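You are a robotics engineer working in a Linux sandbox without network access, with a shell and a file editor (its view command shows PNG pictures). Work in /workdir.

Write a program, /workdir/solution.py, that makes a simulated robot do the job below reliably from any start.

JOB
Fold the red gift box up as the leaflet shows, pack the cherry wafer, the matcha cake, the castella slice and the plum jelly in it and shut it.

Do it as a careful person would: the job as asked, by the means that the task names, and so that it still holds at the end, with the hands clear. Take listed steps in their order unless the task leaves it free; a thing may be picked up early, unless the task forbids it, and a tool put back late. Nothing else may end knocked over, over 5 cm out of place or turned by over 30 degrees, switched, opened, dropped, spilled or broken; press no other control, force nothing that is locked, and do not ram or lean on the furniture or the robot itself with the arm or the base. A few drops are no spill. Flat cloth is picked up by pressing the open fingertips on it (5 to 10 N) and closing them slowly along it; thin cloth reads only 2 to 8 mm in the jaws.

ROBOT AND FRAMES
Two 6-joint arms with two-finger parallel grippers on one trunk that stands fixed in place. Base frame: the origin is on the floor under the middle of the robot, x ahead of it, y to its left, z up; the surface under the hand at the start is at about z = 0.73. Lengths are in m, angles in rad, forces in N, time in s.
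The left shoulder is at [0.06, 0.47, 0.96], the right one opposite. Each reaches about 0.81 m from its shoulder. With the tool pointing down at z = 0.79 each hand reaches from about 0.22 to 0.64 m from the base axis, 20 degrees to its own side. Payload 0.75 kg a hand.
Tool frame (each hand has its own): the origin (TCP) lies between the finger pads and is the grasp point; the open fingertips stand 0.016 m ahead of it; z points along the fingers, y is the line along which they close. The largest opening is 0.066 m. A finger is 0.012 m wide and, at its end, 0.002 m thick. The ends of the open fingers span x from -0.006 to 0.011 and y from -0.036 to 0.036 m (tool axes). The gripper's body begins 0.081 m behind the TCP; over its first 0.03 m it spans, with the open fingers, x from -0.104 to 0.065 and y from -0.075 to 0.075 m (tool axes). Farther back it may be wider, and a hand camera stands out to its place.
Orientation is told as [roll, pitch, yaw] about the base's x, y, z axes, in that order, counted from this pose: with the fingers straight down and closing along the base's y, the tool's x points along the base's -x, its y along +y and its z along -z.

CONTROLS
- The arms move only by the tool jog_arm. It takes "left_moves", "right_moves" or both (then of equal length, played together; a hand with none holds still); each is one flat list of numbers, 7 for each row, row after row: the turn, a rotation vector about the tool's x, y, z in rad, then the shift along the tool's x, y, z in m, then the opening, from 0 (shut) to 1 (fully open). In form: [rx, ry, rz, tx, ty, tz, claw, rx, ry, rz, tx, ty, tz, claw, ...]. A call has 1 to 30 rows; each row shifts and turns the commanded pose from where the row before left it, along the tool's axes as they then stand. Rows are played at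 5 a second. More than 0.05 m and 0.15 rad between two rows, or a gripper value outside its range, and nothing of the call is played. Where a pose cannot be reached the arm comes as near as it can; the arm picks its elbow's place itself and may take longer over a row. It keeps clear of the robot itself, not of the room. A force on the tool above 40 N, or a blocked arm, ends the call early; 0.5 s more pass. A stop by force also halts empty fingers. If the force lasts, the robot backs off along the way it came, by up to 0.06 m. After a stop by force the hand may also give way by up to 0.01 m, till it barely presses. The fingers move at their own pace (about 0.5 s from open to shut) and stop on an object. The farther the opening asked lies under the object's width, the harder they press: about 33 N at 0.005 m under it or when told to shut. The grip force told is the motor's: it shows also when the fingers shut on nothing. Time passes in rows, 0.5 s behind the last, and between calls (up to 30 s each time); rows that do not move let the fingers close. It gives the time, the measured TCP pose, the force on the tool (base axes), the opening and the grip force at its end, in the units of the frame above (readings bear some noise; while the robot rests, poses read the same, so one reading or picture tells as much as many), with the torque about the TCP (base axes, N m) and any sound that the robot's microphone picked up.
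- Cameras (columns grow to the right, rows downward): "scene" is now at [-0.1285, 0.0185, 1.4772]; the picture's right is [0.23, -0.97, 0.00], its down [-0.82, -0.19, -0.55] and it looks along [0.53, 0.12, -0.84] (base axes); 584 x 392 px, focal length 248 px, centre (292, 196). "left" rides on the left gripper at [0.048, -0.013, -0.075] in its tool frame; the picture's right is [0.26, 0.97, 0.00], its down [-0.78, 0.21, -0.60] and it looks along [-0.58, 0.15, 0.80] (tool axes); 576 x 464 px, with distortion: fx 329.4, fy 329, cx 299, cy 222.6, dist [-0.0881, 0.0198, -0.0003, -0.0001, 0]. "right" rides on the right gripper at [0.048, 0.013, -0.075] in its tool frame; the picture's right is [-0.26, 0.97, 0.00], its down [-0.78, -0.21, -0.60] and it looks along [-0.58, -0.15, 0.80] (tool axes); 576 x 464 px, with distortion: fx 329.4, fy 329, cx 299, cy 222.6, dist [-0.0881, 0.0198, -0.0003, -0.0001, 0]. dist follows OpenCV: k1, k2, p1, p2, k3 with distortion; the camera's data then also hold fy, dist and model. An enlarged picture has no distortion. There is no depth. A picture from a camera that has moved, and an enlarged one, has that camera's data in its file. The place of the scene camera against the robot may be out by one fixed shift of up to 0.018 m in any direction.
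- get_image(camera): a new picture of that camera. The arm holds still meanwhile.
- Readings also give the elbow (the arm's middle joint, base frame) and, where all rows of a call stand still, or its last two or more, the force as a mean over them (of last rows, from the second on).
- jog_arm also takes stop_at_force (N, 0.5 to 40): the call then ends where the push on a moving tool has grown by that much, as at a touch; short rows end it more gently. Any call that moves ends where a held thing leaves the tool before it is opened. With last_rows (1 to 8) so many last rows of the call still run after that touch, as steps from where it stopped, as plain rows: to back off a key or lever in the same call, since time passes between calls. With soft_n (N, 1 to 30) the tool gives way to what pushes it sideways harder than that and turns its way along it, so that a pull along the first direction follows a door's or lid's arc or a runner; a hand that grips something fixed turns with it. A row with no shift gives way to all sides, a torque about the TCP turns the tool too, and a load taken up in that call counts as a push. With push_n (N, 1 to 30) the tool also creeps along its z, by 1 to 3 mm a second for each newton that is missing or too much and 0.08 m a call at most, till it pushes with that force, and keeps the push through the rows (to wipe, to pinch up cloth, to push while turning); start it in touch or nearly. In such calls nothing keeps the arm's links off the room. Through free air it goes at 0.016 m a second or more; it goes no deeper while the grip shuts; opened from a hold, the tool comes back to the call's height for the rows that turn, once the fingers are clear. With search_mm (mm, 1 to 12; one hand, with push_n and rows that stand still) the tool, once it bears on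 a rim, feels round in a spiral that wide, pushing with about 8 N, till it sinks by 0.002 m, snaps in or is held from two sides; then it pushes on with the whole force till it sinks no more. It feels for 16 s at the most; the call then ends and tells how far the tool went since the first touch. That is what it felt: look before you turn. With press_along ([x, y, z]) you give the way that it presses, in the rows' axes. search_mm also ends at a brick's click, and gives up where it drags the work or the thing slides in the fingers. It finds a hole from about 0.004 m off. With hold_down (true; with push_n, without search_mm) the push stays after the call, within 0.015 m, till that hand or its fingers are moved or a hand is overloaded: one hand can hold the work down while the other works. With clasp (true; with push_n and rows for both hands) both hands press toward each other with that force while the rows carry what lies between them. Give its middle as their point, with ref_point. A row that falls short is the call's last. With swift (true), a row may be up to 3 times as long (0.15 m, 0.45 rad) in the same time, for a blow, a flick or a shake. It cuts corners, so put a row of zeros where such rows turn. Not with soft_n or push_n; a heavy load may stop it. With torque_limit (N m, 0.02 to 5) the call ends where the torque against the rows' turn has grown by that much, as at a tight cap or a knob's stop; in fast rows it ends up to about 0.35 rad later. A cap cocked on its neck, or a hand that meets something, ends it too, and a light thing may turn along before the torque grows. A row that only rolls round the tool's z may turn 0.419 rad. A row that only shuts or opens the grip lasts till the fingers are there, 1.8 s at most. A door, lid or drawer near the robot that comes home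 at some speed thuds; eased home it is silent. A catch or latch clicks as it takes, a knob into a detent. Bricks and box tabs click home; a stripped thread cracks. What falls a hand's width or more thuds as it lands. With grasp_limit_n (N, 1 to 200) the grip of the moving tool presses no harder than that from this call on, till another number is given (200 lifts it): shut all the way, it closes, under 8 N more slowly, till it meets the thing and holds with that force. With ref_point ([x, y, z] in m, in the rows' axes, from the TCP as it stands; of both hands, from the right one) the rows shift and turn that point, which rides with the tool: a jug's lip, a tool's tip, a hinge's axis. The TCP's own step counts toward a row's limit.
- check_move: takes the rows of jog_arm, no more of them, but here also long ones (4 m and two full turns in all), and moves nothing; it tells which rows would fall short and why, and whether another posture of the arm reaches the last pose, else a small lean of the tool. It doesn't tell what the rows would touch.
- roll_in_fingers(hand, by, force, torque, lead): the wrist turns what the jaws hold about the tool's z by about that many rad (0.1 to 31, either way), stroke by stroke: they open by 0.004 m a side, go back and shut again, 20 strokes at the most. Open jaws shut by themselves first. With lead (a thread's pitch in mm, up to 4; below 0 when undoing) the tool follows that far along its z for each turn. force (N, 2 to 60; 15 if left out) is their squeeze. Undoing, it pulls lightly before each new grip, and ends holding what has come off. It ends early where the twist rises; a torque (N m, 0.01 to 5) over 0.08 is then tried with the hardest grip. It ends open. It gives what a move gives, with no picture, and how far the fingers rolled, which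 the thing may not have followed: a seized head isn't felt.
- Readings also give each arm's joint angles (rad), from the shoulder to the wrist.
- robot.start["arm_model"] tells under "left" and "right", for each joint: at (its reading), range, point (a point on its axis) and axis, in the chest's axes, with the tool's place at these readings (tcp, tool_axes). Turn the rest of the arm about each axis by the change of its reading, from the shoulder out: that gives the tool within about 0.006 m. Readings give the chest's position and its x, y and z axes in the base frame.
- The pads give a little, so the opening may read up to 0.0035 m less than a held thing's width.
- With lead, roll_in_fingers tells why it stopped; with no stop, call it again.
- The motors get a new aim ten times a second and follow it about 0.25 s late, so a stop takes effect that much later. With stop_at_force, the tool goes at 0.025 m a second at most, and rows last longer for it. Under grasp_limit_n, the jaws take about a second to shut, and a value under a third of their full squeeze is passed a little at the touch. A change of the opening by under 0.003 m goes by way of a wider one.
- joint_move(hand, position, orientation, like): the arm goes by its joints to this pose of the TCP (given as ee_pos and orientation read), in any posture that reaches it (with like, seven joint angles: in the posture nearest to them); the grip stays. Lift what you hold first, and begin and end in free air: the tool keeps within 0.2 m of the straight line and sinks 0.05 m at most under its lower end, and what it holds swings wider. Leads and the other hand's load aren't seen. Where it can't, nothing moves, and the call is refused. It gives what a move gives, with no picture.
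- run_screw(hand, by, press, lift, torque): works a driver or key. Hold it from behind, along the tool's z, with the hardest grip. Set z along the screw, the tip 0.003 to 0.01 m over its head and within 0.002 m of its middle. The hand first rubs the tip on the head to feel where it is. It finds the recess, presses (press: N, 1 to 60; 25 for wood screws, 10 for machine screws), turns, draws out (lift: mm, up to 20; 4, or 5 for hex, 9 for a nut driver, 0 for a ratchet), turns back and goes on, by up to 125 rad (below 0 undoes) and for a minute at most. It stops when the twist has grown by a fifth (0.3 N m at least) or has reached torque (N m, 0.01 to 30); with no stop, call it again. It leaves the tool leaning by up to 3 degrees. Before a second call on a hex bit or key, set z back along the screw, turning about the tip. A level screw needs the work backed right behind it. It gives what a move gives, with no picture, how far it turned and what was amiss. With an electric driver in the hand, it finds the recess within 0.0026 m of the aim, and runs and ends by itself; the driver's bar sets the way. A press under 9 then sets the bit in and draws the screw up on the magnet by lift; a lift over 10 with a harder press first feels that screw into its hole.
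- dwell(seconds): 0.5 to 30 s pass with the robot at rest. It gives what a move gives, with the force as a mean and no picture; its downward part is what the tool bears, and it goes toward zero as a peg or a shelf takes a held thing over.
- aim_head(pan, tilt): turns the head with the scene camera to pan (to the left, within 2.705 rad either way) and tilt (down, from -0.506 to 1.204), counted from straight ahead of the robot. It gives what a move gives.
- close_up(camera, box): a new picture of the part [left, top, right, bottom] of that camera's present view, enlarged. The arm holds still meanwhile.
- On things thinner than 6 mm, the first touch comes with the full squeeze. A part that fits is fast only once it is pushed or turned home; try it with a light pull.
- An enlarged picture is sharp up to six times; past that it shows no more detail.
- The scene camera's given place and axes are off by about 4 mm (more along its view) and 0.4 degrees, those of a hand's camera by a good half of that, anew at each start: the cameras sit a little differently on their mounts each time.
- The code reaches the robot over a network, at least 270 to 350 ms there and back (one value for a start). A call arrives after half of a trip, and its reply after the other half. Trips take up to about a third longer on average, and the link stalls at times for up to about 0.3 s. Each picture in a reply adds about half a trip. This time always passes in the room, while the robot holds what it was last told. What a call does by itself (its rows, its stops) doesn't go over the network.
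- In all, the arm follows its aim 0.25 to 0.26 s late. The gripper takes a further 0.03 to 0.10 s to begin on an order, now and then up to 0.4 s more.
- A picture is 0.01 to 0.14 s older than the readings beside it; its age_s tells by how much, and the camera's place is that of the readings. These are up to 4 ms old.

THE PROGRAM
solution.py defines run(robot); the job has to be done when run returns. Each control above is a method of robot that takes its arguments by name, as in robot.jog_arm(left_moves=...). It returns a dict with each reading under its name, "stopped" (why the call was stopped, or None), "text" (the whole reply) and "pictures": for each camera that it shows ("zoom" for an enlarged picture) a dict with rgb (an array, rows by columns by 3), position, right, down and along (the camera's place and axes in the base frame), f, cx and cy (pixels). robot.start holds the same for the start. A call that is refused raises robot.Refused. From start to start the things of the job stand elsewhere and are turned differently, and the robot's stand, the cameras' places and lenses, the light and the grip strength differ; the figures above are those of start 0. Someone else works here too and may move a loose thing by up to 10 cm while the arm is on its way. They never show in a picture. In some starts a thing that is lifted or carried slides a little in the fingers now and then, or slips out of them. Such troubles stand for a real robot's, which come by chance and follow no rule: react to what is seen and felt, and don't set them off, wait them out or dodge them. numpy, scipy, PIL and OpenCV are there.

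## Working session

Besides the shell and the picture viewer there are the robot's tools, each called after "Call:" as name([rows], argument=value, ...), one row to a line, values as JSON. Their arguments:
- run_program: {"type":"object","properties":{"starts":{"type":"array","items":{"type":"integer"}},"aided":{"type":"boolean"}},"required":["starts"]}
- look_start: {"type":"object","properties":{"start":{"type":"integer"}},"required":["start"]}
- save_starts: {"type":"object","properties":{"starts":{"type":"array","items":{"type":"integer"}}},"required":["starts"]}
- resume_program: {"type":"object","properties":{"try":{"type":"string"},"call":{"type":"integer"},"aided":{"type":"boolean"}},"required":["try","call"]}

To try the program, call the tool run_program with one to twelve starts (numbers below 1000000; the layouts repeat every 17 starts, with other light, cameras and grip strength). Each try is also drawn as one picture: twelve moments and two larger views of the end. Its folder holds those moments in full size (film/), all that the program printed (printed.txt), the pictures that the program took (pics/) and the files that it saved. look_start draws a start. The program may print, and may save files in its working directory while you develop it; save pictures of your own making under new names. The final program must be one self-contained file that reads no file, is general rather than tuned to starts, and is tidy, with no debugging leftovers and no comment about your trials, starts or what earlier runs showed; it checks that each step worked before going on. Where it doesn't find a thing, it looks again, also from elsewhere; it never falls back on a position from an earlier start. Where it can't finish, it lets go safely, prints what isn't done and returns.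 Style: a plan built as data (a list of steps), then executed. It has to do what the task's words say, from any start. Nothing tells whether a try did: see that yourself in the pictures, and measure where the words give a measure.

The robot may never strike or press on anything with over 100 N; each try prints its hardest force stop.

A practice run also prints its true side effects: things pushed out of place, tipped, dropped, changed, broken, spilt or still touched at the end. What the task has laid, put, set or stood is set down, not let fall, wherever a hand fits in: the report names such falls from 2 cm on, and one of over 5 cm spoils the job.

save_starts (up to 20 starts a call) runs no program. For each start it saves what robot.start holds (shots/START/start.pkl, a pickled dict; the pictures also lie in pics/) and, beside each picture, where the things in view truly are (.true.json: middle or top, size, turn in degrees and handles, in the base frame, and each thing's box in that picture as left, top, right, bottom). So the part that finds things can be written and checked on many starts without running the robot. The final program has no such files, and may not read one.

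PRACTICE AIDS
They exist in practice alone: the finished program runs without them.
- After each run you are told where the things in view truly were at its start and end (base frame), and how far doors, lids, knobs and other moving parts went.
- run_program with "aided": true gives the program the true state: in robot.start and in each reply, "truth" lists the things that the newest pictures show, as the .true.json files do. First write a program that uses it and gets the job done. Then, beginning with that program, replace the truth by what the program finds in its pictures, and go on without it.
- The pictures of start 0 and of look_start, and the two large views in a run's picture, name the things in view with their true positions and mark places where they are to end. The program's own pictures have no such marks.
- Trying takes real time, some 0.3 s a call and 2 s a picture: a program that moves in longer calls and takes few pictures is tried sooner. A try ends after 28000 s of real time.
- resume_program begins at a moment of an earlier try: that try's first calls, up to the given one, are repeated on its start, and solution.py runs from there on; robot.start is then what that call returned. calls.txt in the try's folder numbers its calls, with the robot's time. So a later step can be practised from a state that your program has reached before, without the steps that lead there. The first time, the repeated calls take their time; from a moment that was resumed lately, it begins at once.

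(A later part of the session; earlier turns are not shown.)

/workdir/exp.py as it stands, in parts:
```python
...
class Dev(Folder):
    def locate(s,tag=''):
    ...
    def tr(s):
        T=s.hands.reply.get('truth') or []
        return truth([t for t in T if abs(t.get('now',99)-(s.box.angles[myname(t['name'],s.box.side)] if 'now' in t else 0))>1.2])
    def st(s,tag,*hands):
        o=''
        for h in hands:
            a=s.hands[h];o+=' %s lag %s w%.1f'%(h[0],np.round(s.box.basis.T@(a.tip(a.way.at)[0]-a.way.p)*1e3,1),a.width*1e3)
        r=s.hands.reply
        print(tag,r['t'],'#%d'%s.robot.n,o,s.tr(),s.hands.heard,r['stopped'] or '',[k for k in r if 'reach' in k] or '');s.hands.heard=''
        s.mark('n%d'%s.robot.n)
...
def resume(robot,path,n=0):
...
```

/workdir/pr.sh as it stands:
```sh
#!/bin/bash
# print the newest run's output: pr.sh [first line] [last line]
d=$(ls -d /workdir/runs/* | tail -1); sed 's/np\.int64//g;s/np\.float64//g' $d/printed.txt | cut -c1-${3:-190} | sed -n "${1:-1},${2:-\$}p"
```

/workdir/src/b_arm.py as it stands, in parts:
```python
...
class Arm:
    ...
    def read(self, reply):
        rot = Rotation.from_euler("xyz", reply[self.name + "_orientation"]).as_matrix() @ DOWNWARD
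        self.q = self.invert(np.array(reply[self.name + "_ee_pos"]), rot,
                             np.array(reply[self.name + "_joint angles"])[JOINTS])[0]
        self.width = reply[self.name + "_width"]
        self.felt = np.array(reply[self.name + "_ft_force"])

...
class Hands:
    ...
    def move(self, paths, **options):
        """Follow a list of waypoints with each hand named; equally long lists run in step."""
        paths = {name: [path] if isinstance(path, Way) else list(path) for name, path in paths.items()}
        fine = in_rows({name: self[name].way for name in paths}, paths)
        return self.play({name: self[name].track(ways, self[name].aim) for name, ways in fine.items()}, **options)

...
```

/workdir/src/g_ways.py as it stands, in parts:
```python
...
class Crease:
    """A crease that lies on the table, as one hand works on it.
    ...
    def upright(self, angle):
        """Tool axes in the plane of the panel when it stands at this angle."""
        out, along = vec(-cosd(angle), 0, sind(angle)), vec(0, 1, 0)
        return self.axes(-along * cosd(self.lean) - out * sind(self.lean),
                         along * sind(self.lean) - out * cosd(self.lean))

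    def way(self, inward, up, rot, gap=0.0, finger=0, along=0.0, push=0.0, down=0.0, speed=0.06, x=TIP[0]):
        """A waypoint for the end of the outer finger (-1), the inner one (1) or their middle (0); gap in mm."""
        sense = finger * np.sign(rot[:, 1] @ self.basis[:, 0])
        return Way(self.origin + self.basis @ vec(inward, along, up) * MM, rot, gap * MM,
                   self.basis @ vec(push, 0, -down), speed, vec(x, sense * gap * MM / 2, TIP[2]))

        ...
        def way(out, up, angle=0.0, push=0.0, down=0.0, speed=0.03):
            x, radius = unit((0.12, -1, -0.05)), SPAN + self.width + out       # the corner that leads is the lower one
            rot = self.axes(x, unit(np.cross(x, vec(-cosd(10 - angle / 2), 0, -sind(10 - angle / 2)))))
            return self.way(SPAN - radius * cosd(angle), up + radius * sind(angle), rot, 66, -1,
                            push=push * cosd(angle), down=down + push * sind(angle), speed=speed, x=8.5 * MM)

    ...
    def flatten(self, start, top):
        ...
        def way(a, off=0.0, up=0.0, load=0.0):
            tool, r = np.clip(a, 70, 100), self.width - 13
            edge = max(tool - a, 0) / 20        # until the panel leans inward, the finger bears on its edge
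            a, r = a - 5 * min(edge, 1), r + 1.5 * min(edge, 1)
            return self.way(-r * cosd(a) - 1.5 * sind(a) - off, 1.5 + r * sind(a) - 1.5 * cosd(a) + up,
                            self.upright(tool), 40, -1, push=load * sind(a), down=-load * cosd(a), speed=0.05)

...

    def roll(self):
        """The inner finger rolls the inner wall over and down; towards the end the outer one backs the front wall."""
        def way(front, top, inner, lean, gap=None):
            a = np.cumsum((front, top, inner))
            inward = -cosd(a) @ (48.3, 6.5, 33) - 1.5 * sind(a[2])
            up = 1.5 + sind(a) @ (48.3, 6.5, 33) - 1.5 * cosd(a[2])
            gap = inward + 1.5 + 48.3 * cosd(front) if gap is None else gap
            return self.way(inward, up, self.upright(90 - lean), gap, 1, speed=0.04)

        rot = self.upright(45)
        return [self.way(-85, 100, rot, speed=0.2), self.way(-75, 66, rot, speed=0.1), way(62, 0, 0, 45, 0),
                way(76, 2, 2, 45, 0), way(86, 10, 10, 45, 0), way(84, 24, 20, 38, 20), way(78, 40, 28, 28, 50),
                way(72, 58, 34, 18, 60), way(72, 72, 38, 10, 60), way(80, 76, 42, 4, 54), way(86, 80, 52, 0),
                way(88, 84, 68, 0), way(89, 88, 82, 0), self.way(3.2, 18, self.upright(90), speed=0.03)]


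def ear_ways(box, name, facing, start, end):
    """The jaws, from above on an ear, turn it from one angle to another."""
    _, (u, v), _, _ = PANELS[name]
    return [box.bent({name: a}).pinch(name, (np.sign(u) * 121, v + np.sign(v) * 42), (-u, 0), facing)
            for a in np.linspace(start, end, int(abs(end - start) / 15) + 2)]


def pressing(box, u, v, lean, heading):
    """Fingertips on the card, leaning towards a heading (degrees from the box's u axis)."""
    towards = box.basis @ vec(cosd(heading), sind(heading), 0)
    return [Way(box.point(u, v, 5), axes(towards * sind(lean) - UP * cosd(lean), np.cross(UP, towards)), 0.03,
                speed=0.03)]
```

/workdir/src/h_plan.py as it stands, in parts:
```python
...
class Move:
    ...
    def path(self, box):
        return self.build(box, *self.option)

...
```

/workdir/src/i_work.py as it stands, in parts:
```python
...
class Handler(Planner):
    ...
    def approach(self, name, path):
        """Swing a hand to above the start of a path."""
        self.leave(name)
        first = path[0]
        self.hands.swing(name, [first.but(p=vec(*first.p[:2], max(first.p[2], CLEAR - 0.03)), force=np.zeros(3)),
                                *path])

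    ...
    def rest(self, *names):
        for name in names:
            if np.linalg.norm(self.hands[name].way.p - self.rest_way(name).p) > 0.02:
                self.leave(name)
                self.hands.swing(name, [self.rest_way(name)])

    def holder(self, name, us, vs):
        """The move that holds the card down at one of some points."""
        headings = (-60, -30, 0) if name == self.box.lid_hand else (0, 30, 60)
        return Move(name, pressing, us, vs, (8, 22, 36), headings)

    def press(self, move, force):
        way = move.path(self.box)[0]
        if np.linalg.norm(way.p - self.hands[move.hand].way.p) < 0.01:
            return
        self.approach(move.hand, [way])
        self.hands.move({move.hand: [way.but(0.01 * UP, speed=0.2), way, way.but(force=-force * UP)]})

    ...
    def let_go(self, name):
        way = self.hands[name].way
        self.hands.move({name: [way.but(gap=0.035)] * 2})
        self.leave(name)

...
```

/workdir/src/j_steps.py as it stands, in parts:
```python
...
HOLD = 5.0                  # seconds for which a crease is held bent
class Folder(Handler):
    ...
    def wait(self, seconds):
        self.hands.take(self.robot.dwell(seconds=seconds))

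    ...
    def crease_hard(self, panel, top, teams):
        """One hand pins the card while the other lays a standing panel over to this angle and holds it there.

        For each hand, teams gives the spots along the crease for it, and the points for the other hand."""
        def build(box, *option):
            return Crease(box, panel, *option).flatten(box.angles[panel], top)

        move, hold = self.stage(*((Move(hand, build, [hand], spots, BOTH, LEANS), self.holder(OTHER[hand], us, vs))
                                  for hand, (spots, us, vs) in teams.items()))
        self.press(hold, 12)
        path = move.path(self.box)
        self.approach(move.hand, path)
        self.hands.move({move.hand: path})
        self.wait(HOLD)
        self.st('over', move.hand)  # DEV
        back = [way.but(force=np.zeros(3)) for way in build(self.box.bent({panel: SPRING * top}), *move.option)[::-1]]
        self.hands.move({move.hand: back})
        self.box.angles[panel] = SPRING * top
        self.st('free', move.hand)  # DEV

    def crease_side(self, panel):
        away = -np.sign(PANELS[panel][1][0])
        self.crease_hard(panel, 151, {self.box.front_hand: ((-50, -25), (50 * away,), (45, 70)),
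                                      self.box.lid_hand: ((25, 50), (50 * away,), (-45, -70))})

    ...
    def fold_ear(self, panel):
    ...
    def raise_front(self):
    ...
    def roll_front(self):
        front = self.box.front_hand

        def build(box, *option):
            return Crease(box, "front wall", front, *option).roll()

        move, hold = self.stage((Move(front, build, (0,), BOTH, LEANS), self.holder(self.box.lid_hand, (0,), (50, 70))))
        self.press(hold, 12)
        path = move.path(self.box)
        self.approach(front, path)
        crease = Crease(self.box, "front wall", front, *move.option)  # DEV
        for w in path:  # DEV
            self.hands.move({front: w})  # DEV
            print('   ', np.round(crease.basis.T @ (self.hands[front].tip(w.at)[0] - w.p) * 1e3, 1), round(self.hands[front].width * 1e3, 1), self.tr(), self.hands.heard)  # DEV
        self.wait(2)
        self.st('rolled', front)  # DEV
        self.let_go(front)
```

```bash
cd /workdir; python3 - <<'E'
p='src/g_ways.py';s=open(p).read()
s=s.replace("tool, r = np.clip(a, 70, 100), self.width - 13","tool, r = np.clip(a, 70, 100), self.width - 11")
s=s.replace("a, r = a - 5 * min(edge, 1), r + 1.5 * min(edge, 1)","a -= 6 * min(edge, 1)")
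s=s.replace('''    def roll(self)''','''    def angle_under(self, point, rot):
        """The angle of a panel on which the finger's end at this point presses."""
        inward, up = (self.basis.T @ (point - self.origin))[::2] / MM
        return np.degrees(np.arctan2(up - 3 - 5 * abs(rot[2, 0]), -inward))

    def roll(self)''')
a=s.index('        rot = self.upright(45)');b=s.index('def ear_ways')
s=s[:a]+'''        rot = self.upright(45)
        return [self.way(-85, 100, rot, speed=0.2), self.way(-75, 68, rot, speed=0.1), way(62, 0, 0, 45, 0),
                way(76, 2, 2, 45, 0), way(89, 8, 8, 45, 0), way(90, 22, 18, 38, 20), way(90, 40, 22, 28, 46),
                way(90, 58, 24, 20, 52), way(90, 72, 30, 12, 52), way(90, 82, 40, 6, 46), way(89, 86, 54, 0),
                way(89, 88, 68, 0), way(89, 90, 80, 0), self.way(3.2, 20, self.upright(90), speed=0.03)]


'''+s[b:]
s=s.replace("(48.3, 6.5, 33)","(48.3, 6.5, 32)")
open(p,'w').write(s)
p='src/j_steps.py';s=open(p).read()
s=s.replace('''        self.hands.move({move.hand: path})
        self.wait(HOLD)
        self.st('over', move.hand)  # DEV
''','''        self.hands.move({move.hand: path})
        crease, arm = Crease(self.box, panel, *move.option), self.hands[move.hand]
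        for _ in range(6):
            self.wait(1.5)
            short = top - crease.angle_under(*arm.tip(arm.way.at))
            self.st('short %.1f' % short, move.hand)  # DEV
            if short < 2:
                break
            self.hands.move({move.hand: arm.way.but(force=arm.way.force - min(0.25 * short, 2.5) * UP)})
        self.wait(HOLD - 1.5)
        self.st('over', move.hand)  # DEV
''')
s=s.replace("self.crease_hard(panel, 151,","self.crease_hard(panel, 155,")
open(p,'w').write(s)
E
cat > solution.py <<'E'
import sys;sys.path.insert(0,'/workdir')
from exp import *
def run(robot):
    s=resume(robot,'051',126);H=s.hands;F,L='right','left';robot=s.robot
    for n in ('far side','near side'):
        s.crease_side(n);s.rest(L,F);s.locate();s.st('==')
    for n in ('near front ear','far front ear','far back ear','near back ear'):
        s.fold_ear(n);s.rest(L,F);s.locate();s.st('==')
    s.raise_front();s.rest(L,F);s.locate();s.st('==')
    s.roll_front();s.rest(L,F);s.locate();s.st('==')
E
```

```text
(no output)
```

Call:
resume_program(try="051_start6", call=126, aided=true)

```text
start 6: the program ran to its end; ended at 764 s after 155 calls; force stops 0; side effects: none; picture: runs/059_start6/film.png
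truly, at the start (base frame, m): red gift box middle [0.454, -0.016, 0.731], turned 5.0 degrees; cherry wafer middle [0.376, 0.439, 0.743], turned -66.0 degrees; red gift box inside top [0.454, -0.014, 0.733], turned 5.0 degrees; matcha cake middle [0.369, -0.412, 0.743], turned 13.0 degrees; castella slice middle [0.469, 0.476, 0.743], turned -71.0 degrees; plum jelly middle [0.341, -0.316, 0.743], turned 22.0 degrees; red gift box left front ear middle [0.349, -0.134, 0.731], turned to -0.0 degrees (shut 90.0, open 0.0); red gift box left side middle [0.339, -0.027, 0.731], turned to 0.0 degrees (shut 90.0, open 0.0); red gift box left lid wing middle [0.329, 0.183, 0.731], turned to 0.0 degrees (shut 90.0, open 0.0); red gift box front wall middle [0.464, -0.121, 0.731], turned to -0.0 degrees (shut 90.0, open 0.0); red gift box lid middle [0.434, 0.19, 0.731], turned to 0.0 degrees (shut 90.0, open 0.0); red gift box wall top middle [0.466, -0.148, 0.731], turned to -0.0 degrees (shut 90.0, open 0.0); red gift box inner wall middle [0.469, -0.175, 0.731], turned to 0.0 degrees (shut 90.0, open 0.0); red gift box lid flap middle [0.425, 0.285, 0.731], turned to 0.0 degrees (shut 90.0, open 0.0); red gift box left back ear middle [0.329, 0.078, 0.731], turned to 0.0 degrees (shut 90.0, open 0.0); red gift box back wall middle [0.444, 0.09, 0.731], turned to -0.0 degrees (shut 90.0, open 0.0)
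truly, at the end (base frame, m): red gift box middle [0.377, 0.036, 0.731], turned -19.0 degrees; cherry wafer middle [0.376, 0.439, 0.743], turned -66.0 degrees; red gift box inside top [0.378, 0.037, 0.733], turned -19.0 degrees; matcha cake middle [0.369, -0.412, 0.743], turned 13.0 degrees; castella slice middle [0.469, 0.476, 0.743], turned -71.0 degrees; plum jelly middle [0.341, -0.316, 0.743], turned 22.0 degrees; brown sweets tray middle [0.355, -0.364, 0.737], turned 17.0 degrees; black sweets tray middle [0.423, 0.458, 0.737], turned -69.0 degrees; red gift box left lid wing middle [0.344, 0.268, 0.732], turned to 1.1 degrees (shut 90.0, open 0.0); red gift box lid flap middle [0.474, 0.322, 0.732], turned to 0.4 degrees (shut 90.0, open 0.0); red gift box lid middle [0.443, 0.231, 0.731], turned to -0.0 degrees (shut 90.0, open 0.0); red gift box left back ear middle [0.342, 0.132, 0.755], turned to 85.1 degrees (shut 90.0, open 0.0); red gift box back wall middle [0.411, 0.136, 0.731], turned to 0.0 degrees (shut 90.0, open 0.0); red gift box right lid wing middle [0.544, 0.2, 0.732], turned to 0.4 degrees (shut 90.0, open 0.0); red gift box wall top middle [0.342, -0.069, 0.773], turned to 55.9 degrees (shut 90.0, open 0.0); red gift box left side middle [0.29, 0.065, 0.756], turned to 90.0 degrees (shut 90.0, open 0.0)
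truly, parts that move: red gift box left front ear turns from 90 (shut) to 0 (open) degrees: -0 at the start, -64.9 to 147.1 on the way, 87.4 at the end; red gift box left side turns from 90 (shut) to 0 (open) degrees: 0 at the start, 0 to 156.7 on the way, 90 at the end; red gift box left lid wing turns from 90 (shut) to 0 (open) degrees: 0 at the start, 0 to 1.4 on the way, 1.1 at the end; red gift box front wall turns from 90 (shut) to 0 (open) degrees: -0 at the start, -1.4 to 90.6 on the way, 52 at the end; red gift box lid turns from 90 (shut) to 0 (open) degrees: 0 at the start, -0.3 to 2.9 on the way, -0 at the end; red gift box wall top turns from 90 (shut) to 0 (open) degrees: -0 at the start, -0.3 to 98.2 on the way, 55.9 at the end; red gift box inner wall turns from 90 (shut) to 0 (open) degrees: 0 at the start, 0 to 60.8 on the way, 33.1 at the end; red gift box lid flap turns from 90 (shut) to 0 (open) degrees: 0 at the start, 0 to 0.5 on the way, 0.4 at the end
 0; inner wall 7; wall top 2.1; Lfront ear 89.3; front wall 84; Rfront ear 89.2   
LOC  [ 2.8 -1.8  0.1] [  0.379   0.037 -18.638] {'front wall': 46.2, 'wall top': 1.8, 'inner wall': 8.2, 'near side': 90.0, 'near front ear': 86.9, 'far side': 89.4, 'far front ear': 86.8}
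== 715.0 #257  box [0.374, 0.037, 0.732] -19 tilt 0   
  staged 0.2 [(0, 1, -15), (0, 70, 22, 0)]
    [ 0.6 -4.7 -3.4] 0.0 box [0.376, 0.035, 0.731] -19 tilt 0 
    [-1.  -3.9 -3.7] 0.0 box [0.376, 0.035, 0.731] -19 tilt 0 
    [-1.  -1.7 -3.1] 0.0 box [0.376, 0.035, 0.731] -19 tilt 0; inner wall 9.4; front wall 57.9 
    [-1.7 -1.1 -3.6] 0.0 box [0.376, 0.035, 0.732] -19 tilt 0; inner wall 9.4; front wall 73.5; Rfront ear 88.4; Lfront ear 88.6 
    [-3.6 -1.1 -4.3] 0.0 box [0.376, 0.035, 0.732] -19 tilt 1; inner wall 10.5; wall top 4.2; front wall 90.4; Rfront ear 89.8; Lfront ear 89.8 
    [-1.1 -0.7 -2.2] 20.1 box [0.376, 0.035, 0.731] -19 tilt 0; inner wall 24.3; wall top 20.5; front wall 90.6; Rfront ear 90.1; Lfront ear 90.1 
    [ 2.5 -0.4  4.1] 45.7 box [0.376, 0.035, 0.731] -19 tilt 0; inner wall 25.2; wall top 35.9; front wall 90.5; Rfront ear 90.3; Lfront ear 90.2 
    [ 3.7 -0.5  4.3] 52.0 box [0.376, 0.035, 0.731] -19 tilt 0; inner wall 25; wall top 53.2; front wall 90.5; Rfront ear 90; Lfront ear 90 
    [ 3.6 -0.2  2.9] 52.0 box [0.376, 0.035, 0.731] -19 tilt 0; wall top 73.1; inner wall 25; front wall 89; Rfront ear 89.5; Lfront ear 89.6 
    [ 2.8 -0.2  2.4] 46.3 box [0.376, 0.035, 0.731] -19 tilt 0; wall top 91.7; inner wall 24.6; front wall 86.4; Rfront ear 89.4; Lfront ear 89.4 
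    [0.3 0.2 5.4] 31.2 box [0.376, 0.035, 0.731] -19 tilt 0; wall top 98.2; inner wall 29.8; front wall 90.5; Rfront ear 90; Lfront ear 90.1 
    [ 1.3  0.5 10.9] 23.6 box [0.377, 0.036, 0.731] -19 tilt 0; wall top 98; inner wall 41.4; front wall 90.5; Rfront ear 90; Lfront ear 90 
    [ 2.1  0.8 13.4] 17.4 box [0.377, 0.036, 0.731] -19 tilt 0; wall top 97.9; inner wall 56.4; front wall 90.5; Rfront ear 90.1; Lfront ear 90 
    [ 3.7  1.  12.2] 15.6 box [0.377, 0.036, 0.731] -19 tilt 0; wall top 96.5; inner wall 60.6; front wall 90.1; Rfront ear 89.7; Lfront ear 89.7 
rolled 750.5 #275  r lag [ 0.9  3.5 12.2] w15.3 box [0.377, 0.036, 0.731] -19 tilt 0; wall top 96.6; inner wall 60.8; front wall 89.9; Rfront ear 89.6; Lfront ear 89.6   
LOC  [ 2.9 -1.3  0.2] [  0.382   0.036 -18.454] {'front wall': 52.0, 'wall top': 55.9, 'inner wall': 33.1}
== 763.7 #281  box [0.377, 0.036, 0.731] -19 tilt 0
```

```bash
cd /workdir; ./pr.sh 1 48 150 | grep -v '^free\|^  '
```

```text
short 11.4 319.6 #131  r lag [6.6 0.4 5.2] w40.6 box [0.374, 0.0, 0.731] -36 tilt 0; Rside 141.8; Rfront ear -15; Rback ear -15   
short 8.5 323.1 #133  r lag [5.6 0.4 3.9] w40.7 box [0.374, 0.0, 0.731] -36 tilt 0; Rside 144.4; Rfront ear -22.3; Rback ear -22.2   
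short 6.2 326.5 #135  r lag [4.8 0.7 2.9] w40.8 box [0.374, 0.0, 0.731] -36 tilt 0; Rside 146.9; Rfront ear -28.1; Rback ear -28   
short 5.2 329.9 #137  r lag [4.4 0.9 2.5] w40.6 box [0.374, 0.0, 0.731] -36 tilt 0; Rside 148.2; Rfront ear -33.8; Rback ear -33.7   
short 2.8 333.4 #139  r lag [3.7 0.4 1.2] w40.9 box [0.374, 0.0, 0.731] -36 tilt 0; Rside 150.8; Rfront ear -44.1; Rback ear -44.1   
short 1.8 336.8 #141  r lag [3.3 0.2 0.8] w40.9 box [0.374, 0.0, 0.731] -36 tilt 0; Rside 151.8; Rfront ear -48.7; Rback ear -48.7   
over 341.1 #142  r lag [ 2.6 -0.4  0. ] w40.8 box [0.374, -0.001, 0.731] -36 tilt 0; Rside 153.3; Rfront ear -53.9; Rback ear -53.8   
LOC  [-0.6 -1.2 -1.6] [  0.379  -0.001 -35.947] {'far front ear': -28.1, 'far back ear': -28.1}
== 358.2 #149  box [0.374, -0.001, 0.731] -36 tilt 0   
short 6.7 381.4 #154  l lag [-4.7  1.4  4.4] w41.4 box [0.375, 0.0, 0.731] -36 tilt 0; Lback ear -28.9; Lside 147.2; Lfront ear -28.9   
short 1.3 384.8 #156  l lag [-2.9  1.4  1.8] w40.9 box [0.375, 0.0, 0.731] -36 tilt 0; Lback ear -53.5; Lside 153.5; Lfront ear -53.5   
over 389.2 #157  l lag [-2.4  1.5  0.4] w40.8 box [0.375, 0.0, 0.731] -36 tilt 0; Lback ear -64.9; Lside 156.7; Lfront ear -64.9   
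LOC  [ 1.2  0.4 -0.2] [  0.38   -0.    -36.161] {'near side': 92.5, 'near front ear': -33.8, 'near back ear': -33.8}
== 406.3 #163  box [0.375, -0.001, 0.731] -36 tilt 0   
LOC  [-0.7  1.4 -0.2] [  0.419   0.001 -25.163] {}
fold 457.4 #177  r lag [ 2.8  1.6 -1.4] w1.8 box [0.416, -0.001, 0.734] -26 tilt 0; Lfront ear 147.1; lid 2.9; Lside 90.9; back wall -3.1   
LOC  [ 1.6 -1.8 -0.3] [  0.421  -0.    -25.442] {}
== 477.2 #184  box [0.416, -0.001, 0.732] -26 tilt 0   
fold 509.2 #191  r lag [ 4.3 -4.3 -2. ] w1.9 box [0.417, -0.003, 0.731] -26 tilt 0; Rfront ear 147.9   
LOC  [ 2.7 -2.3 -0.3] [  0.424  -0.003 -25.704] {}
== 526.2 #198  box [0.418, -0.003, 0.732] -26 tilt 0   
LOC  [ 4.  -1.3 -0.3] [ 0.344  0.019 -5.287] {}
fold 580.3 #212  l lag [ 0.8  3.  -1.9] w2.0 box [0.338, 0.019, 0.732] -5 tilt 0; Rback ear 147.5   
LOC  [-0.8  1.   0.1] [ 0.343  0.02  -5.216] {}
== 596.3 #219  box [0.338, 0.019, 0.732] -5 tilt 0   
LOC  [-2.9 -1.5  0.8] [  0.377   0.038 -19.164] {}
fold 652.3 #233  l lag [-0.2 -1.2 -0. ] w1.7 box [0.371, 0.039, 0.733] -19 tilt 0; Lback ear 147   
LOC  [-1.   0.7  0.4] [  0.376   0.039 -18.78 ] {}
== 667.9 #240  box [0.371, 0.039, 0.732] -19 tilt 0   
```

```bash
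cd /workdir; python3 - <<'E'
p='src/g_ways.py';s=open(p).read()
s=s.replace('''way(90, 82, 40, 6, 46), way(89, 86, 54, 0),
                way(89, 88, 68, 0), way(89, 90, 80, 0), self.way(3.2, 20, self.upright(90), speed=0.03)]
''','''way(90, 86, 32, 4, 46)] + [
                    self.way(-1.5, up, self.upright(90), gap, -1, speed=0.03)
                    for gap, up in ((32, 29), (24, 29), (33, 27), (33, 21), (18, 21), (25, 20), (25, 13))]

    def squeeze(self, gap):
        """The jaws low on the doubled front wall."""
        return self.way(3.2, 13, self.upright(90), gap, speed=0.03)
''')
open(p,'w').write(s)
p='src/j_steps.py';s=open(p).read()
s=s.replace('''        for w in path:  # DEV
            self.hands.move({front: w})  # DEV
''','''        self.hands.move({front: path[:9]})  # DEV
        for w in path[9:] + [crease.squeeze(g) for g in (0, 0, 11, 0, 11)]:  # DEV
            self.hands.move({front: [w, w]})  # DEV
''')
s=s.replace("round(self.hands[front].width * 1e3, 1), self.tr()","round(self.hands[front].width * 1e3, 1), self.hands.reply[front + '_gripper_force'], self.tr()")
open(p,'w').write(s)
E
cat > solution.py <<'E'
import sys;sys.path.insert(0,'/workdir')
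from exp import *
def run(robot):
    s=resume(robot,'059',257);H=s.hands;F,L='right','left';robot=s.robot
    s.box.angles.update({'near front ear':90,'far front ear':90})
    s.roll_front();s.rest(L,F);s.locate();s.st('==')
E
```

```text
(no output)
```

Call:
resume_program(try="059_start6", call=257, aided=true)

```text
start 6: the program ran to its end; ended at 765 s after 25 calls; force stops 0; side effects: none; picture: runs/060_start6/film.png
truly, at the start (base frame, m): red gift box middle [0.454, -0.016, 0.731], turned 5.0 degrees; cherry wafer middle [0.376, 0.439, 0.743], turned -66.0 degrees; red gift box inside top [0.454, -0.014, 0.733], turned 5.0 degrees; matcha cake middle [0.369, -0.412, 0.743], turned 13.0 degrees; castella slice middle [0.469, 0.476, 0.743], turned -71.0 degrees; plum jelly middle [0.341, -0.316, 0.743], turned 22.0 degrees; red gift box left front ear middle [0.349, -0.134, 0.731], turned to -0.0 degrees (shut 90.0, open 0.0); red gift box left side middle [0.339, -0.027, 0.731], turned to 0.0 degrees (shut 90.0, open 0.0); red gift box left lid wing middle [0.329, 0.183, 0.731], turned to 0.0 degrees (shut 90.0, open 0.0); red gift box front wall middle [0.464, -0.121, 0.731], turned to -0.0 degrees (shut 90.0, open 0.0); red gift box lid middle [0.434, 0.19, 0.731], turned to 0.0 degrees (shut 90.0, open 0.0); red gift box wall top middle [0.466, -0.148, 0.731], turned to -0.0 degrees (shut 90.0, open 0.0); red gift box inner wall middle [0.469, -0.175, 0.731], turned to 0.0 degrees (shut 90.0, open 0.0); red gift box lid flap middle [0.425, 0.285, 0.731], turned to 0.0 degrees (shut 90.0, open 0.0); red gift box left back ear middle [0.329, 0.078, 0.731], turned to 0.0 degrees (shut 90.0, open 0.0); red gift box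 back wall middle [0.444, 0.09, 0.731], turned to -0.0 degrees (shut 90.0, open 0.0)
truly, at the end (base frame, m): red gift box middle [0.379, 0.04, 0.731], turned -19.0 degrees; cherry wafer middle [0.376, 0.439, 0.743], turned -66.0 degrees; red gift box inside top [0.38, 0.041, 0.733], turned -19.0 degrees; matcha cake middle [0.369, -0.412, 0.743], turned 13.0 degrees; castella slice middle [0.469, 0.476, 0.743], turned -71.0 degrees; plum jelly middle [0.341, -0.316, 0.743], turned 22.0 degrees; brown sweets tray middle [0.355, -0.364, 0.737], turned 17.0 degrees; black sweets tray middle [0.423, 0.458, 0.737], turned -69.0 degrees; red gift box left lid wing middle [0.346, 0.272, 0.732], turned to 1.0 degrees (shut 90.0, open 0.0); red gift box lid flap middle [0.475, 0.326, 0.732], turned to 0.4 degrees (shut 90.0, open 0.0); red gift box lid middle [0.445, 0.235, 0.732], turned to -0.1 degrees (shut 90.0, open 0.0); red gift box left back ear middle [0.343, 0.136, 0.755], turned to 85.9 degrees (shut 90.0, open 0.0); red gift box back wall middle [0.413, 0.14, 0.732], turned to 0.1 degrees (shut 90.0, open 0.0); red gift box right lid wing middle [0.546, 0.204, 0.732], turned to 0.4 degrees (shut 90.0, open 0.0); red gift box left side middle [0.292, 0.069, 0.756], turned to 90.0 degrees (shut 90.0, open 0.0); red gift box right back ear middle [0.466, 0.095, 0.755], turned to 86.2 degrees (shut 90.0, open 0.0)
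truly, parts that move: red gift box left front ear turns from 90 (shut) to 0 (open) degrees: -0 at the start, -61.5 to 146.4 on the way, 89.6 at the end; red gift box left side turns from 90 (shut) to 0 (open) degrees: 0 at the start, 0 to 155.6 on the way, 90 at the end; red gift box left lid wing turns from 90 (shut) to 0 (open) degrees: 0 at the start, 0 to 1.4 on the way, 1 at the end; red gift box front wall turns from 90 (shut) to 0 (open) degrees: -0 at the start, -1.2 to 90.5 on the way, 89.7 at the end; red gift box lid turns from 90 (shut) to 0 (open) degrees: 0 at the start, -0.3 to 3 on the way, -0.1 at the end; red gift box wall top turns from 90 (shut) to 0 (open) degrees: -0 at the start, -0.4 to 98.1 on the way, 69.8 at the end; red gift box inner wall turns from 90 (shut) to 0 (open) degrees: 0 at the start, 0 to 109.9 on the way, 108 at the end; red gift box lid flap turns from 90 (shut) to 0 (open) degrees: 0 at the start, 0 to 0.5 on the way, 0.4 at the end
  staged 0.3 [(0, 1, -15), (0, 70, 22, 0)]
    [ 3.  -0.2  4.3] 46.1 0.3 box [0.378, 0.038, 0.731] -19 tilt 0; wall top 90; inner wall 24.4; front wall 84.7 
    [ 2.  -0.1  5.5] 32.5 1.6 box [0.378, 0.038, 0.731] -19 tilt 0; wall top 97.6; inner wall 27.5; front wall 89.4 
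    [ 3.4 -0.1  5. ] 25.1 6.0 box [0.379, 0.038, 0.731] -19 tilt 0; wall top 98.1; inner wall 36.4; front wall 90.5 
    [2.9 0.2 4. ] 33.3 1.2 box [0.379, 0.038, 0.731] -19 tilt 0; wall top 97.5; inner wall 30.9; front wall 90.5 
    [3.3 0.1 5.3] 34.3 3.5 box [0.379, 0.038, 0.731] -19 tilt 0; inner wall 35.2; wall top 98; front wall 90.5 
    [4.7 0.6 4.4] 19.7 5.3 box [0.379, 0.039, 0.731] -19 tilt 0; wall top 97.6; inner wall 58.8; front wall 90.3 
    [ 3.5 -0.5  3.8] 24.8 1.6 box [0.379, 0.039, 0.731] -19 tilt 0; wall top 97.2; inner wall 52.1; front wall 90 
    [ 3.6 -0.8  2.9] 24.9 2.1 box [0.379, 0.039, 0.731] -19 tilt 0; inner wall 57.6; front wall 90; wall top 97.6 
    [ 7.3 -0.8  5.2] 16.1 32.0 box [0.379, 0.039, 0.732] -19 tilt 0; inner wall 87.5; front wall 88.7; wall top 79.8 
    [ 6.9 -0.7  5.3] 15.0 29.1 box [0.379, 0.039, 0.732] -19 tilt 0; inner wall 91.5; front wall 88.8; wall top 77.3 
    [ 6.3 -0.8  4.9] 14.7 17.3 box [0.379, 0.039, 0.732] -19 tilt 0; inner wall 93.5; front wall 88.9; wall top 76.1 
    [ 3.9 -0.   4.1] 8.5 28.8 box [0.379, 0.039, 0.731] -19 tilt 0; inner wall 109.9; front wall 90; wall top 70.1 
    [ 4.2 -0.1  4.2] 11.4 0.2 box [0.379, 0.039, 0.731] -19 tilt 0; inner wall 108.6; front wall 89.8; wall top 69.7 
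rolled 750.2 #275  r lag [-0.3  4.7  4.4] w11.4 box [0.379, 0.039, 0.731] -19 tilt 0; inner wall 108.5; front wall 89.8; wall top 69.7   
LOC  [4.9 2.7 0.2] [  0.384   0.04  -18.454] {'front wall': 89.7, 'wall top': 69.8, 'inner wall': 108.0}
== 763.7 #282  box [0.379, 0.04, 0.731] -19 tilt 0
```

```bash
cd /workdir; cat > solution.py <<'E'
import sys;sys.path.insert(0,'/workdir')
from exp import *
def run(robot):
    s=resume(robot,'059',257);H=s.hands;F,L='right','left';robot=s.robot
    c=Crease(s.box,'front wall',F,0,1,-15)
    def go(w,**o):
        H.move({F:w},**o);print(np.round(c.basis.T@(H[F].tip()[0]-c.origin)*1e3,1),round(H[F].width*1e3,1),H.reply['right_gripper_force'],s.tr(),[l for l in H.reply['text'].splitlines() if 'click' in l or 'hear' in l or 'sound' in l])
    hold=s.holder(L,(0,),(70,));hold.option=(0,70,22,0);s.press(hold,12)
    p=c.roll();s.approach(F,p);go(p)
    go(c.way(-1.5,10,c.upright(96),26,-1,speed=0.03))
    go([c.way(4,10,c.upright(a),0,speed=0.03) for a in (96,96,96,93,90,87,84)])
    go([c.way(4,10,c.upright(a),0,speed=0.03) for a in (87,90,90)])
    go([c.way(4,10,c.upright(90),0,speed=0.03)]*4)
    go([c.way(4,12,c.upright(90),11,speed=0.03)]*3)
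    s.let_go(F);s.st('free')
    w=pressing(s.box,0,-76.5,8,90)[0].but(0.049*UP)
    s.approach(F,[w]);go([w.but(0.01*UP),w])
    for d in (4,8,12,16): go([w.but(force=-d*UP)]*2)
    s.rest(F,L);s.locate();s.st('==')
E
```

```text
(no output)
```

Call:
resume_program(try="059_start6", call=257, aided=true)

```text
start 6: the program ran to its end; ended at 771 s after 24 calls; force stops 0; side effects: none; picture: runs/061_start6/film.png
truly, at the start (base frame, m): red gift box middle [0.454, -0.016, 0.731], turned 5.0 degrees; cherry wafer middle [0.376, 0.439, 0.743], turned -66.0 degrees; red gift box inside top [0.454, -0.014, 0.733], turned 5.0 degrees; matcha cake middle [0.369, -0.412, 0.743], turned 13.0 degrees; castella slice middle [0.469, 0.476, 0.743], turned -71.0 degrees; plum jelly middle [0.341, -0.316, 0.743], turned 22.0 degrees; red gift box left front ear middle [0.349, -0.134, 0.731], turned to -0.0 degrees (shut 90.0, open 0.0); red gift box left side middle [0.339, -0.027, 0.731], turned to 0.0 degrees (shut 90.0, open 0.0); red gift box left lid wing middle [0.329, 0.183, 0.731], turned to 0.0 degrees (shut 90.0, open 0.0); red gift box front wall middle [0.464, -0.121, 0.731], turned to -0.0 degrees (shut 90.0, open 0.0); red gift box lid middle [0.434, 0.19, 0.731], turned to 0.0 degrees (shut 90.0, open 0.0); red gift box wall top middle [0.466, -0.148, 0.731], turned to -0.0 degrees (shut 90.0, open 0.0); red gift box inner wall middle [0.469, -0.175, 0.731], turned to 0.0 degrees (shut 90.0, open 0.0); red gift box lid flap middle [0.425, 0.285, 0.731], turned to 0.0 degrees (shut 90.0, open 0.0); red gift box left back ear middle [0.329, 0.078, 0.731], turned to 0.0 degrees (shut 90.0, open 0.0); red gift box back wall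 middle [0.444, 0.09, 0.731], turned to -0.0 degrees (shut 90.0, open 0.0)
truly, at the end (base frame, m): red gift box middle [0.379, 0.038, 0.731], turned -19.0 degrees; cherry wafer middle [0.376, 0.439, 0.743], turned -66.0 degrees; red gift box inside top [0.38, 0.04, 0.733], turned -19.0 degrees; matcha cake middle [0.369, -0.412, 0.743], turned 13.0 degrees; castella slice middle [0.469, 0.476, 0.743], turned -71.0 degrees; plum jelly middle [0.341, -0.316, 0.743], turned 22.0 degrees; brown sweets tray middle [0.355, -0.364, 0.737], turned 17.0 degrees; black sweets tray middle [0.423, 0.458, 0.737], turned -69.0 degrees; red gift box left lid wing middle [0.346, 0.271, 0.732], turned to 1.0 degrees (shut 90.0, open 0.0); red gift box lid flap middle [0.476, 0.325, 0.732], turned to 0.4 degrees (shut 90.0, open 0.0); red gift box lid middle [0.445, 0.234, 0.732], turned to -0.1 degrees (shut 90.0, open 0.0); red gift box left back ear middle [0.343, 0.135, 0.755], turned to 85.9 degrees (shut 90.0, open 0.0); red gift box back wall middle [0.413, 0.139, 0.732], turned to 0.1 degrees (shut 90.0, open 0.0); red gift box right lid wing middle [0.546, 0.203, 0.732], turned to 0.4 degrees (shut 90.0, open 0.0); red gift box left side middle [0.292, 0.068, 0.756], turned to 90.0 degrees (shut 90.0, open 0.0); red gift box right back ear middle [0.466, 0.094, 0.755], turned to 86.2 degrees (shut 90.0, open 0.0)
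truly, parts that move: red gift box left front ear turns from 90 (shut) to 0 (open) degrees: -0 at the start, -0 to 90 on the way, 89.6 at the end; red gift box left side turns from 90 (shut) to 0 (open) degrees: 0 at the start, 0 to 90.1 on the way, 90 at the end; red gift box left lid wing turns from 90 (shut) to 0 (open) degrees: 0 at the start, 0 to 1.1 on the way, 1 at the end; red gift box front wall turns from 90 (shut) to 0 (open) degrees: -0 at the start, -0 to 90.5 on the way, 89.5 at the end; red gift box lid turns from 90 (shut) to 0 (open) degrees: 0 at the start, -0.3 to 0.1 on the way, -0.1 at the end; red gift box wall top turns from 90 (shut) to 0 (open) degrees: -0 at the start, -0 to 98.2 on the way, 81.6 at the end; red gift box inner wall turns from 90 (shut) to 0 (open) degrees: 0 at the start, 0 to 110.8 on the way, 97.4 at the end; red gift box lid flap turns from 90 (shut) to 0 (open) degrees: 0 at the start, 0 to 0.4 on the way, 0.4 at the end
[14.5 -1.2 16.5] 25.4 2.4 box [0.379, 0.039, 0.731] -19 tilt 0; inner wall 56.9; front wall 90.2; wall top 97.6; Rfront ear 89.7; Lfront ear 89.7 []
[14.6 -1.1 12.1] 26.9 3.7 box [0.379, 0.039, 0.731] -19 tilt 0; inner wall 59.4; front wall 90.1; wall top 97.4; Rfront ear 89.7; Lfront ear 89.7 []
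[ 7.1 -0.9 13.8] 9.2 30.2 box [0.379, 0.039, 0.731] -19 tilt 0; front wall 90; inner wall 110.8; wall top 69.3; Rfront ear 89.6; Lfront ear 89.6 []
[ 6.1 -0.9 13.3] 8.4 27.2 box [0.379, 0.039, 0.731] -19 tilt 0; inner wall 102.5; front wall 89.8; wall top 77.9; Rfront ear 89.6; Lfront ear 89.6 []
[ 6.2 -0.9 13.3] 8.4 26.9 box [0.379, 0.039, 0.731] -19 tilt 0; inner wall 102.4; front wall 89.8; wall top 78; Rfront ear 89.6; Lfront ear 89.6 []
[ 7.   0.9 14.9] 11.1 0.2 box [0.379, 0.039, 0.731] -19 tilt 0; inner wall 100.7; front wall 89.5; wall top 78.3; Rfront ear 89.6; Lfront ear 89.6 []
free 743.1 #269  box [0.379, 0.039, 0.731] -19 tilt 0; wall top 78.6; inner wall 100.4; front wall 89.5; Rfront ear 89.6; Lfront ear 89.6   
[ 4.  -2.1 52.1] 30.3 0.0 box [0.379, 0.039, 0.731] -19 tilt 0; wall top 78.9; inner wall 100.1; front wall 89.5; Lfront ear 89.6; Rfront ear 89.6 []
[ 4.1 -2.2 51.4] 30.3 0.1 box [0.379, 0.039, 0.731] -19 tilt 0; wall top 81; inner wall 98.1; front wall 89.5; Lfront ear 89.6; Rfront ear 89.6 ['heard: click, click']
[ 4.6 -2.3 51.4] 30.3 0.0 box [0.379, 0.039, 0.731] -19 tilt 0; wall top 81.3; inner wall 97.8; front wall 90.2; Lfront ear 89.8; Rfront ear 89.8 []
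[ 4.  -2.3 51.4] 30.2 0.1 box [0.379, 0.039, 0.731] -19 tilt 0; wall top 81.6; inner wall 97.5; front wall 89.5; Lfront ear 89.6; Rfront ear 89.6 []
[ 3.9 -2.3 51.4] 30.2 0.1 box [0.379, 0.039, 0.731] -19 tilt 0; wall top 81.6; inner wall 97.5; front wall 89.5; Lfront ear 89.6; Rfront ear 89.6 []
LOC  [4.9 1.5 0.2] [  0.384   0.039 -18.441] {'front wall': 89.5, 'wall top': 81.6, 'inner wall': 97.4, 'near front ear': 89.6, 'far front ear': 89.6}
== 769.4 #281  box [0.379, 0.038, 0.731] -19 tilt 0
```

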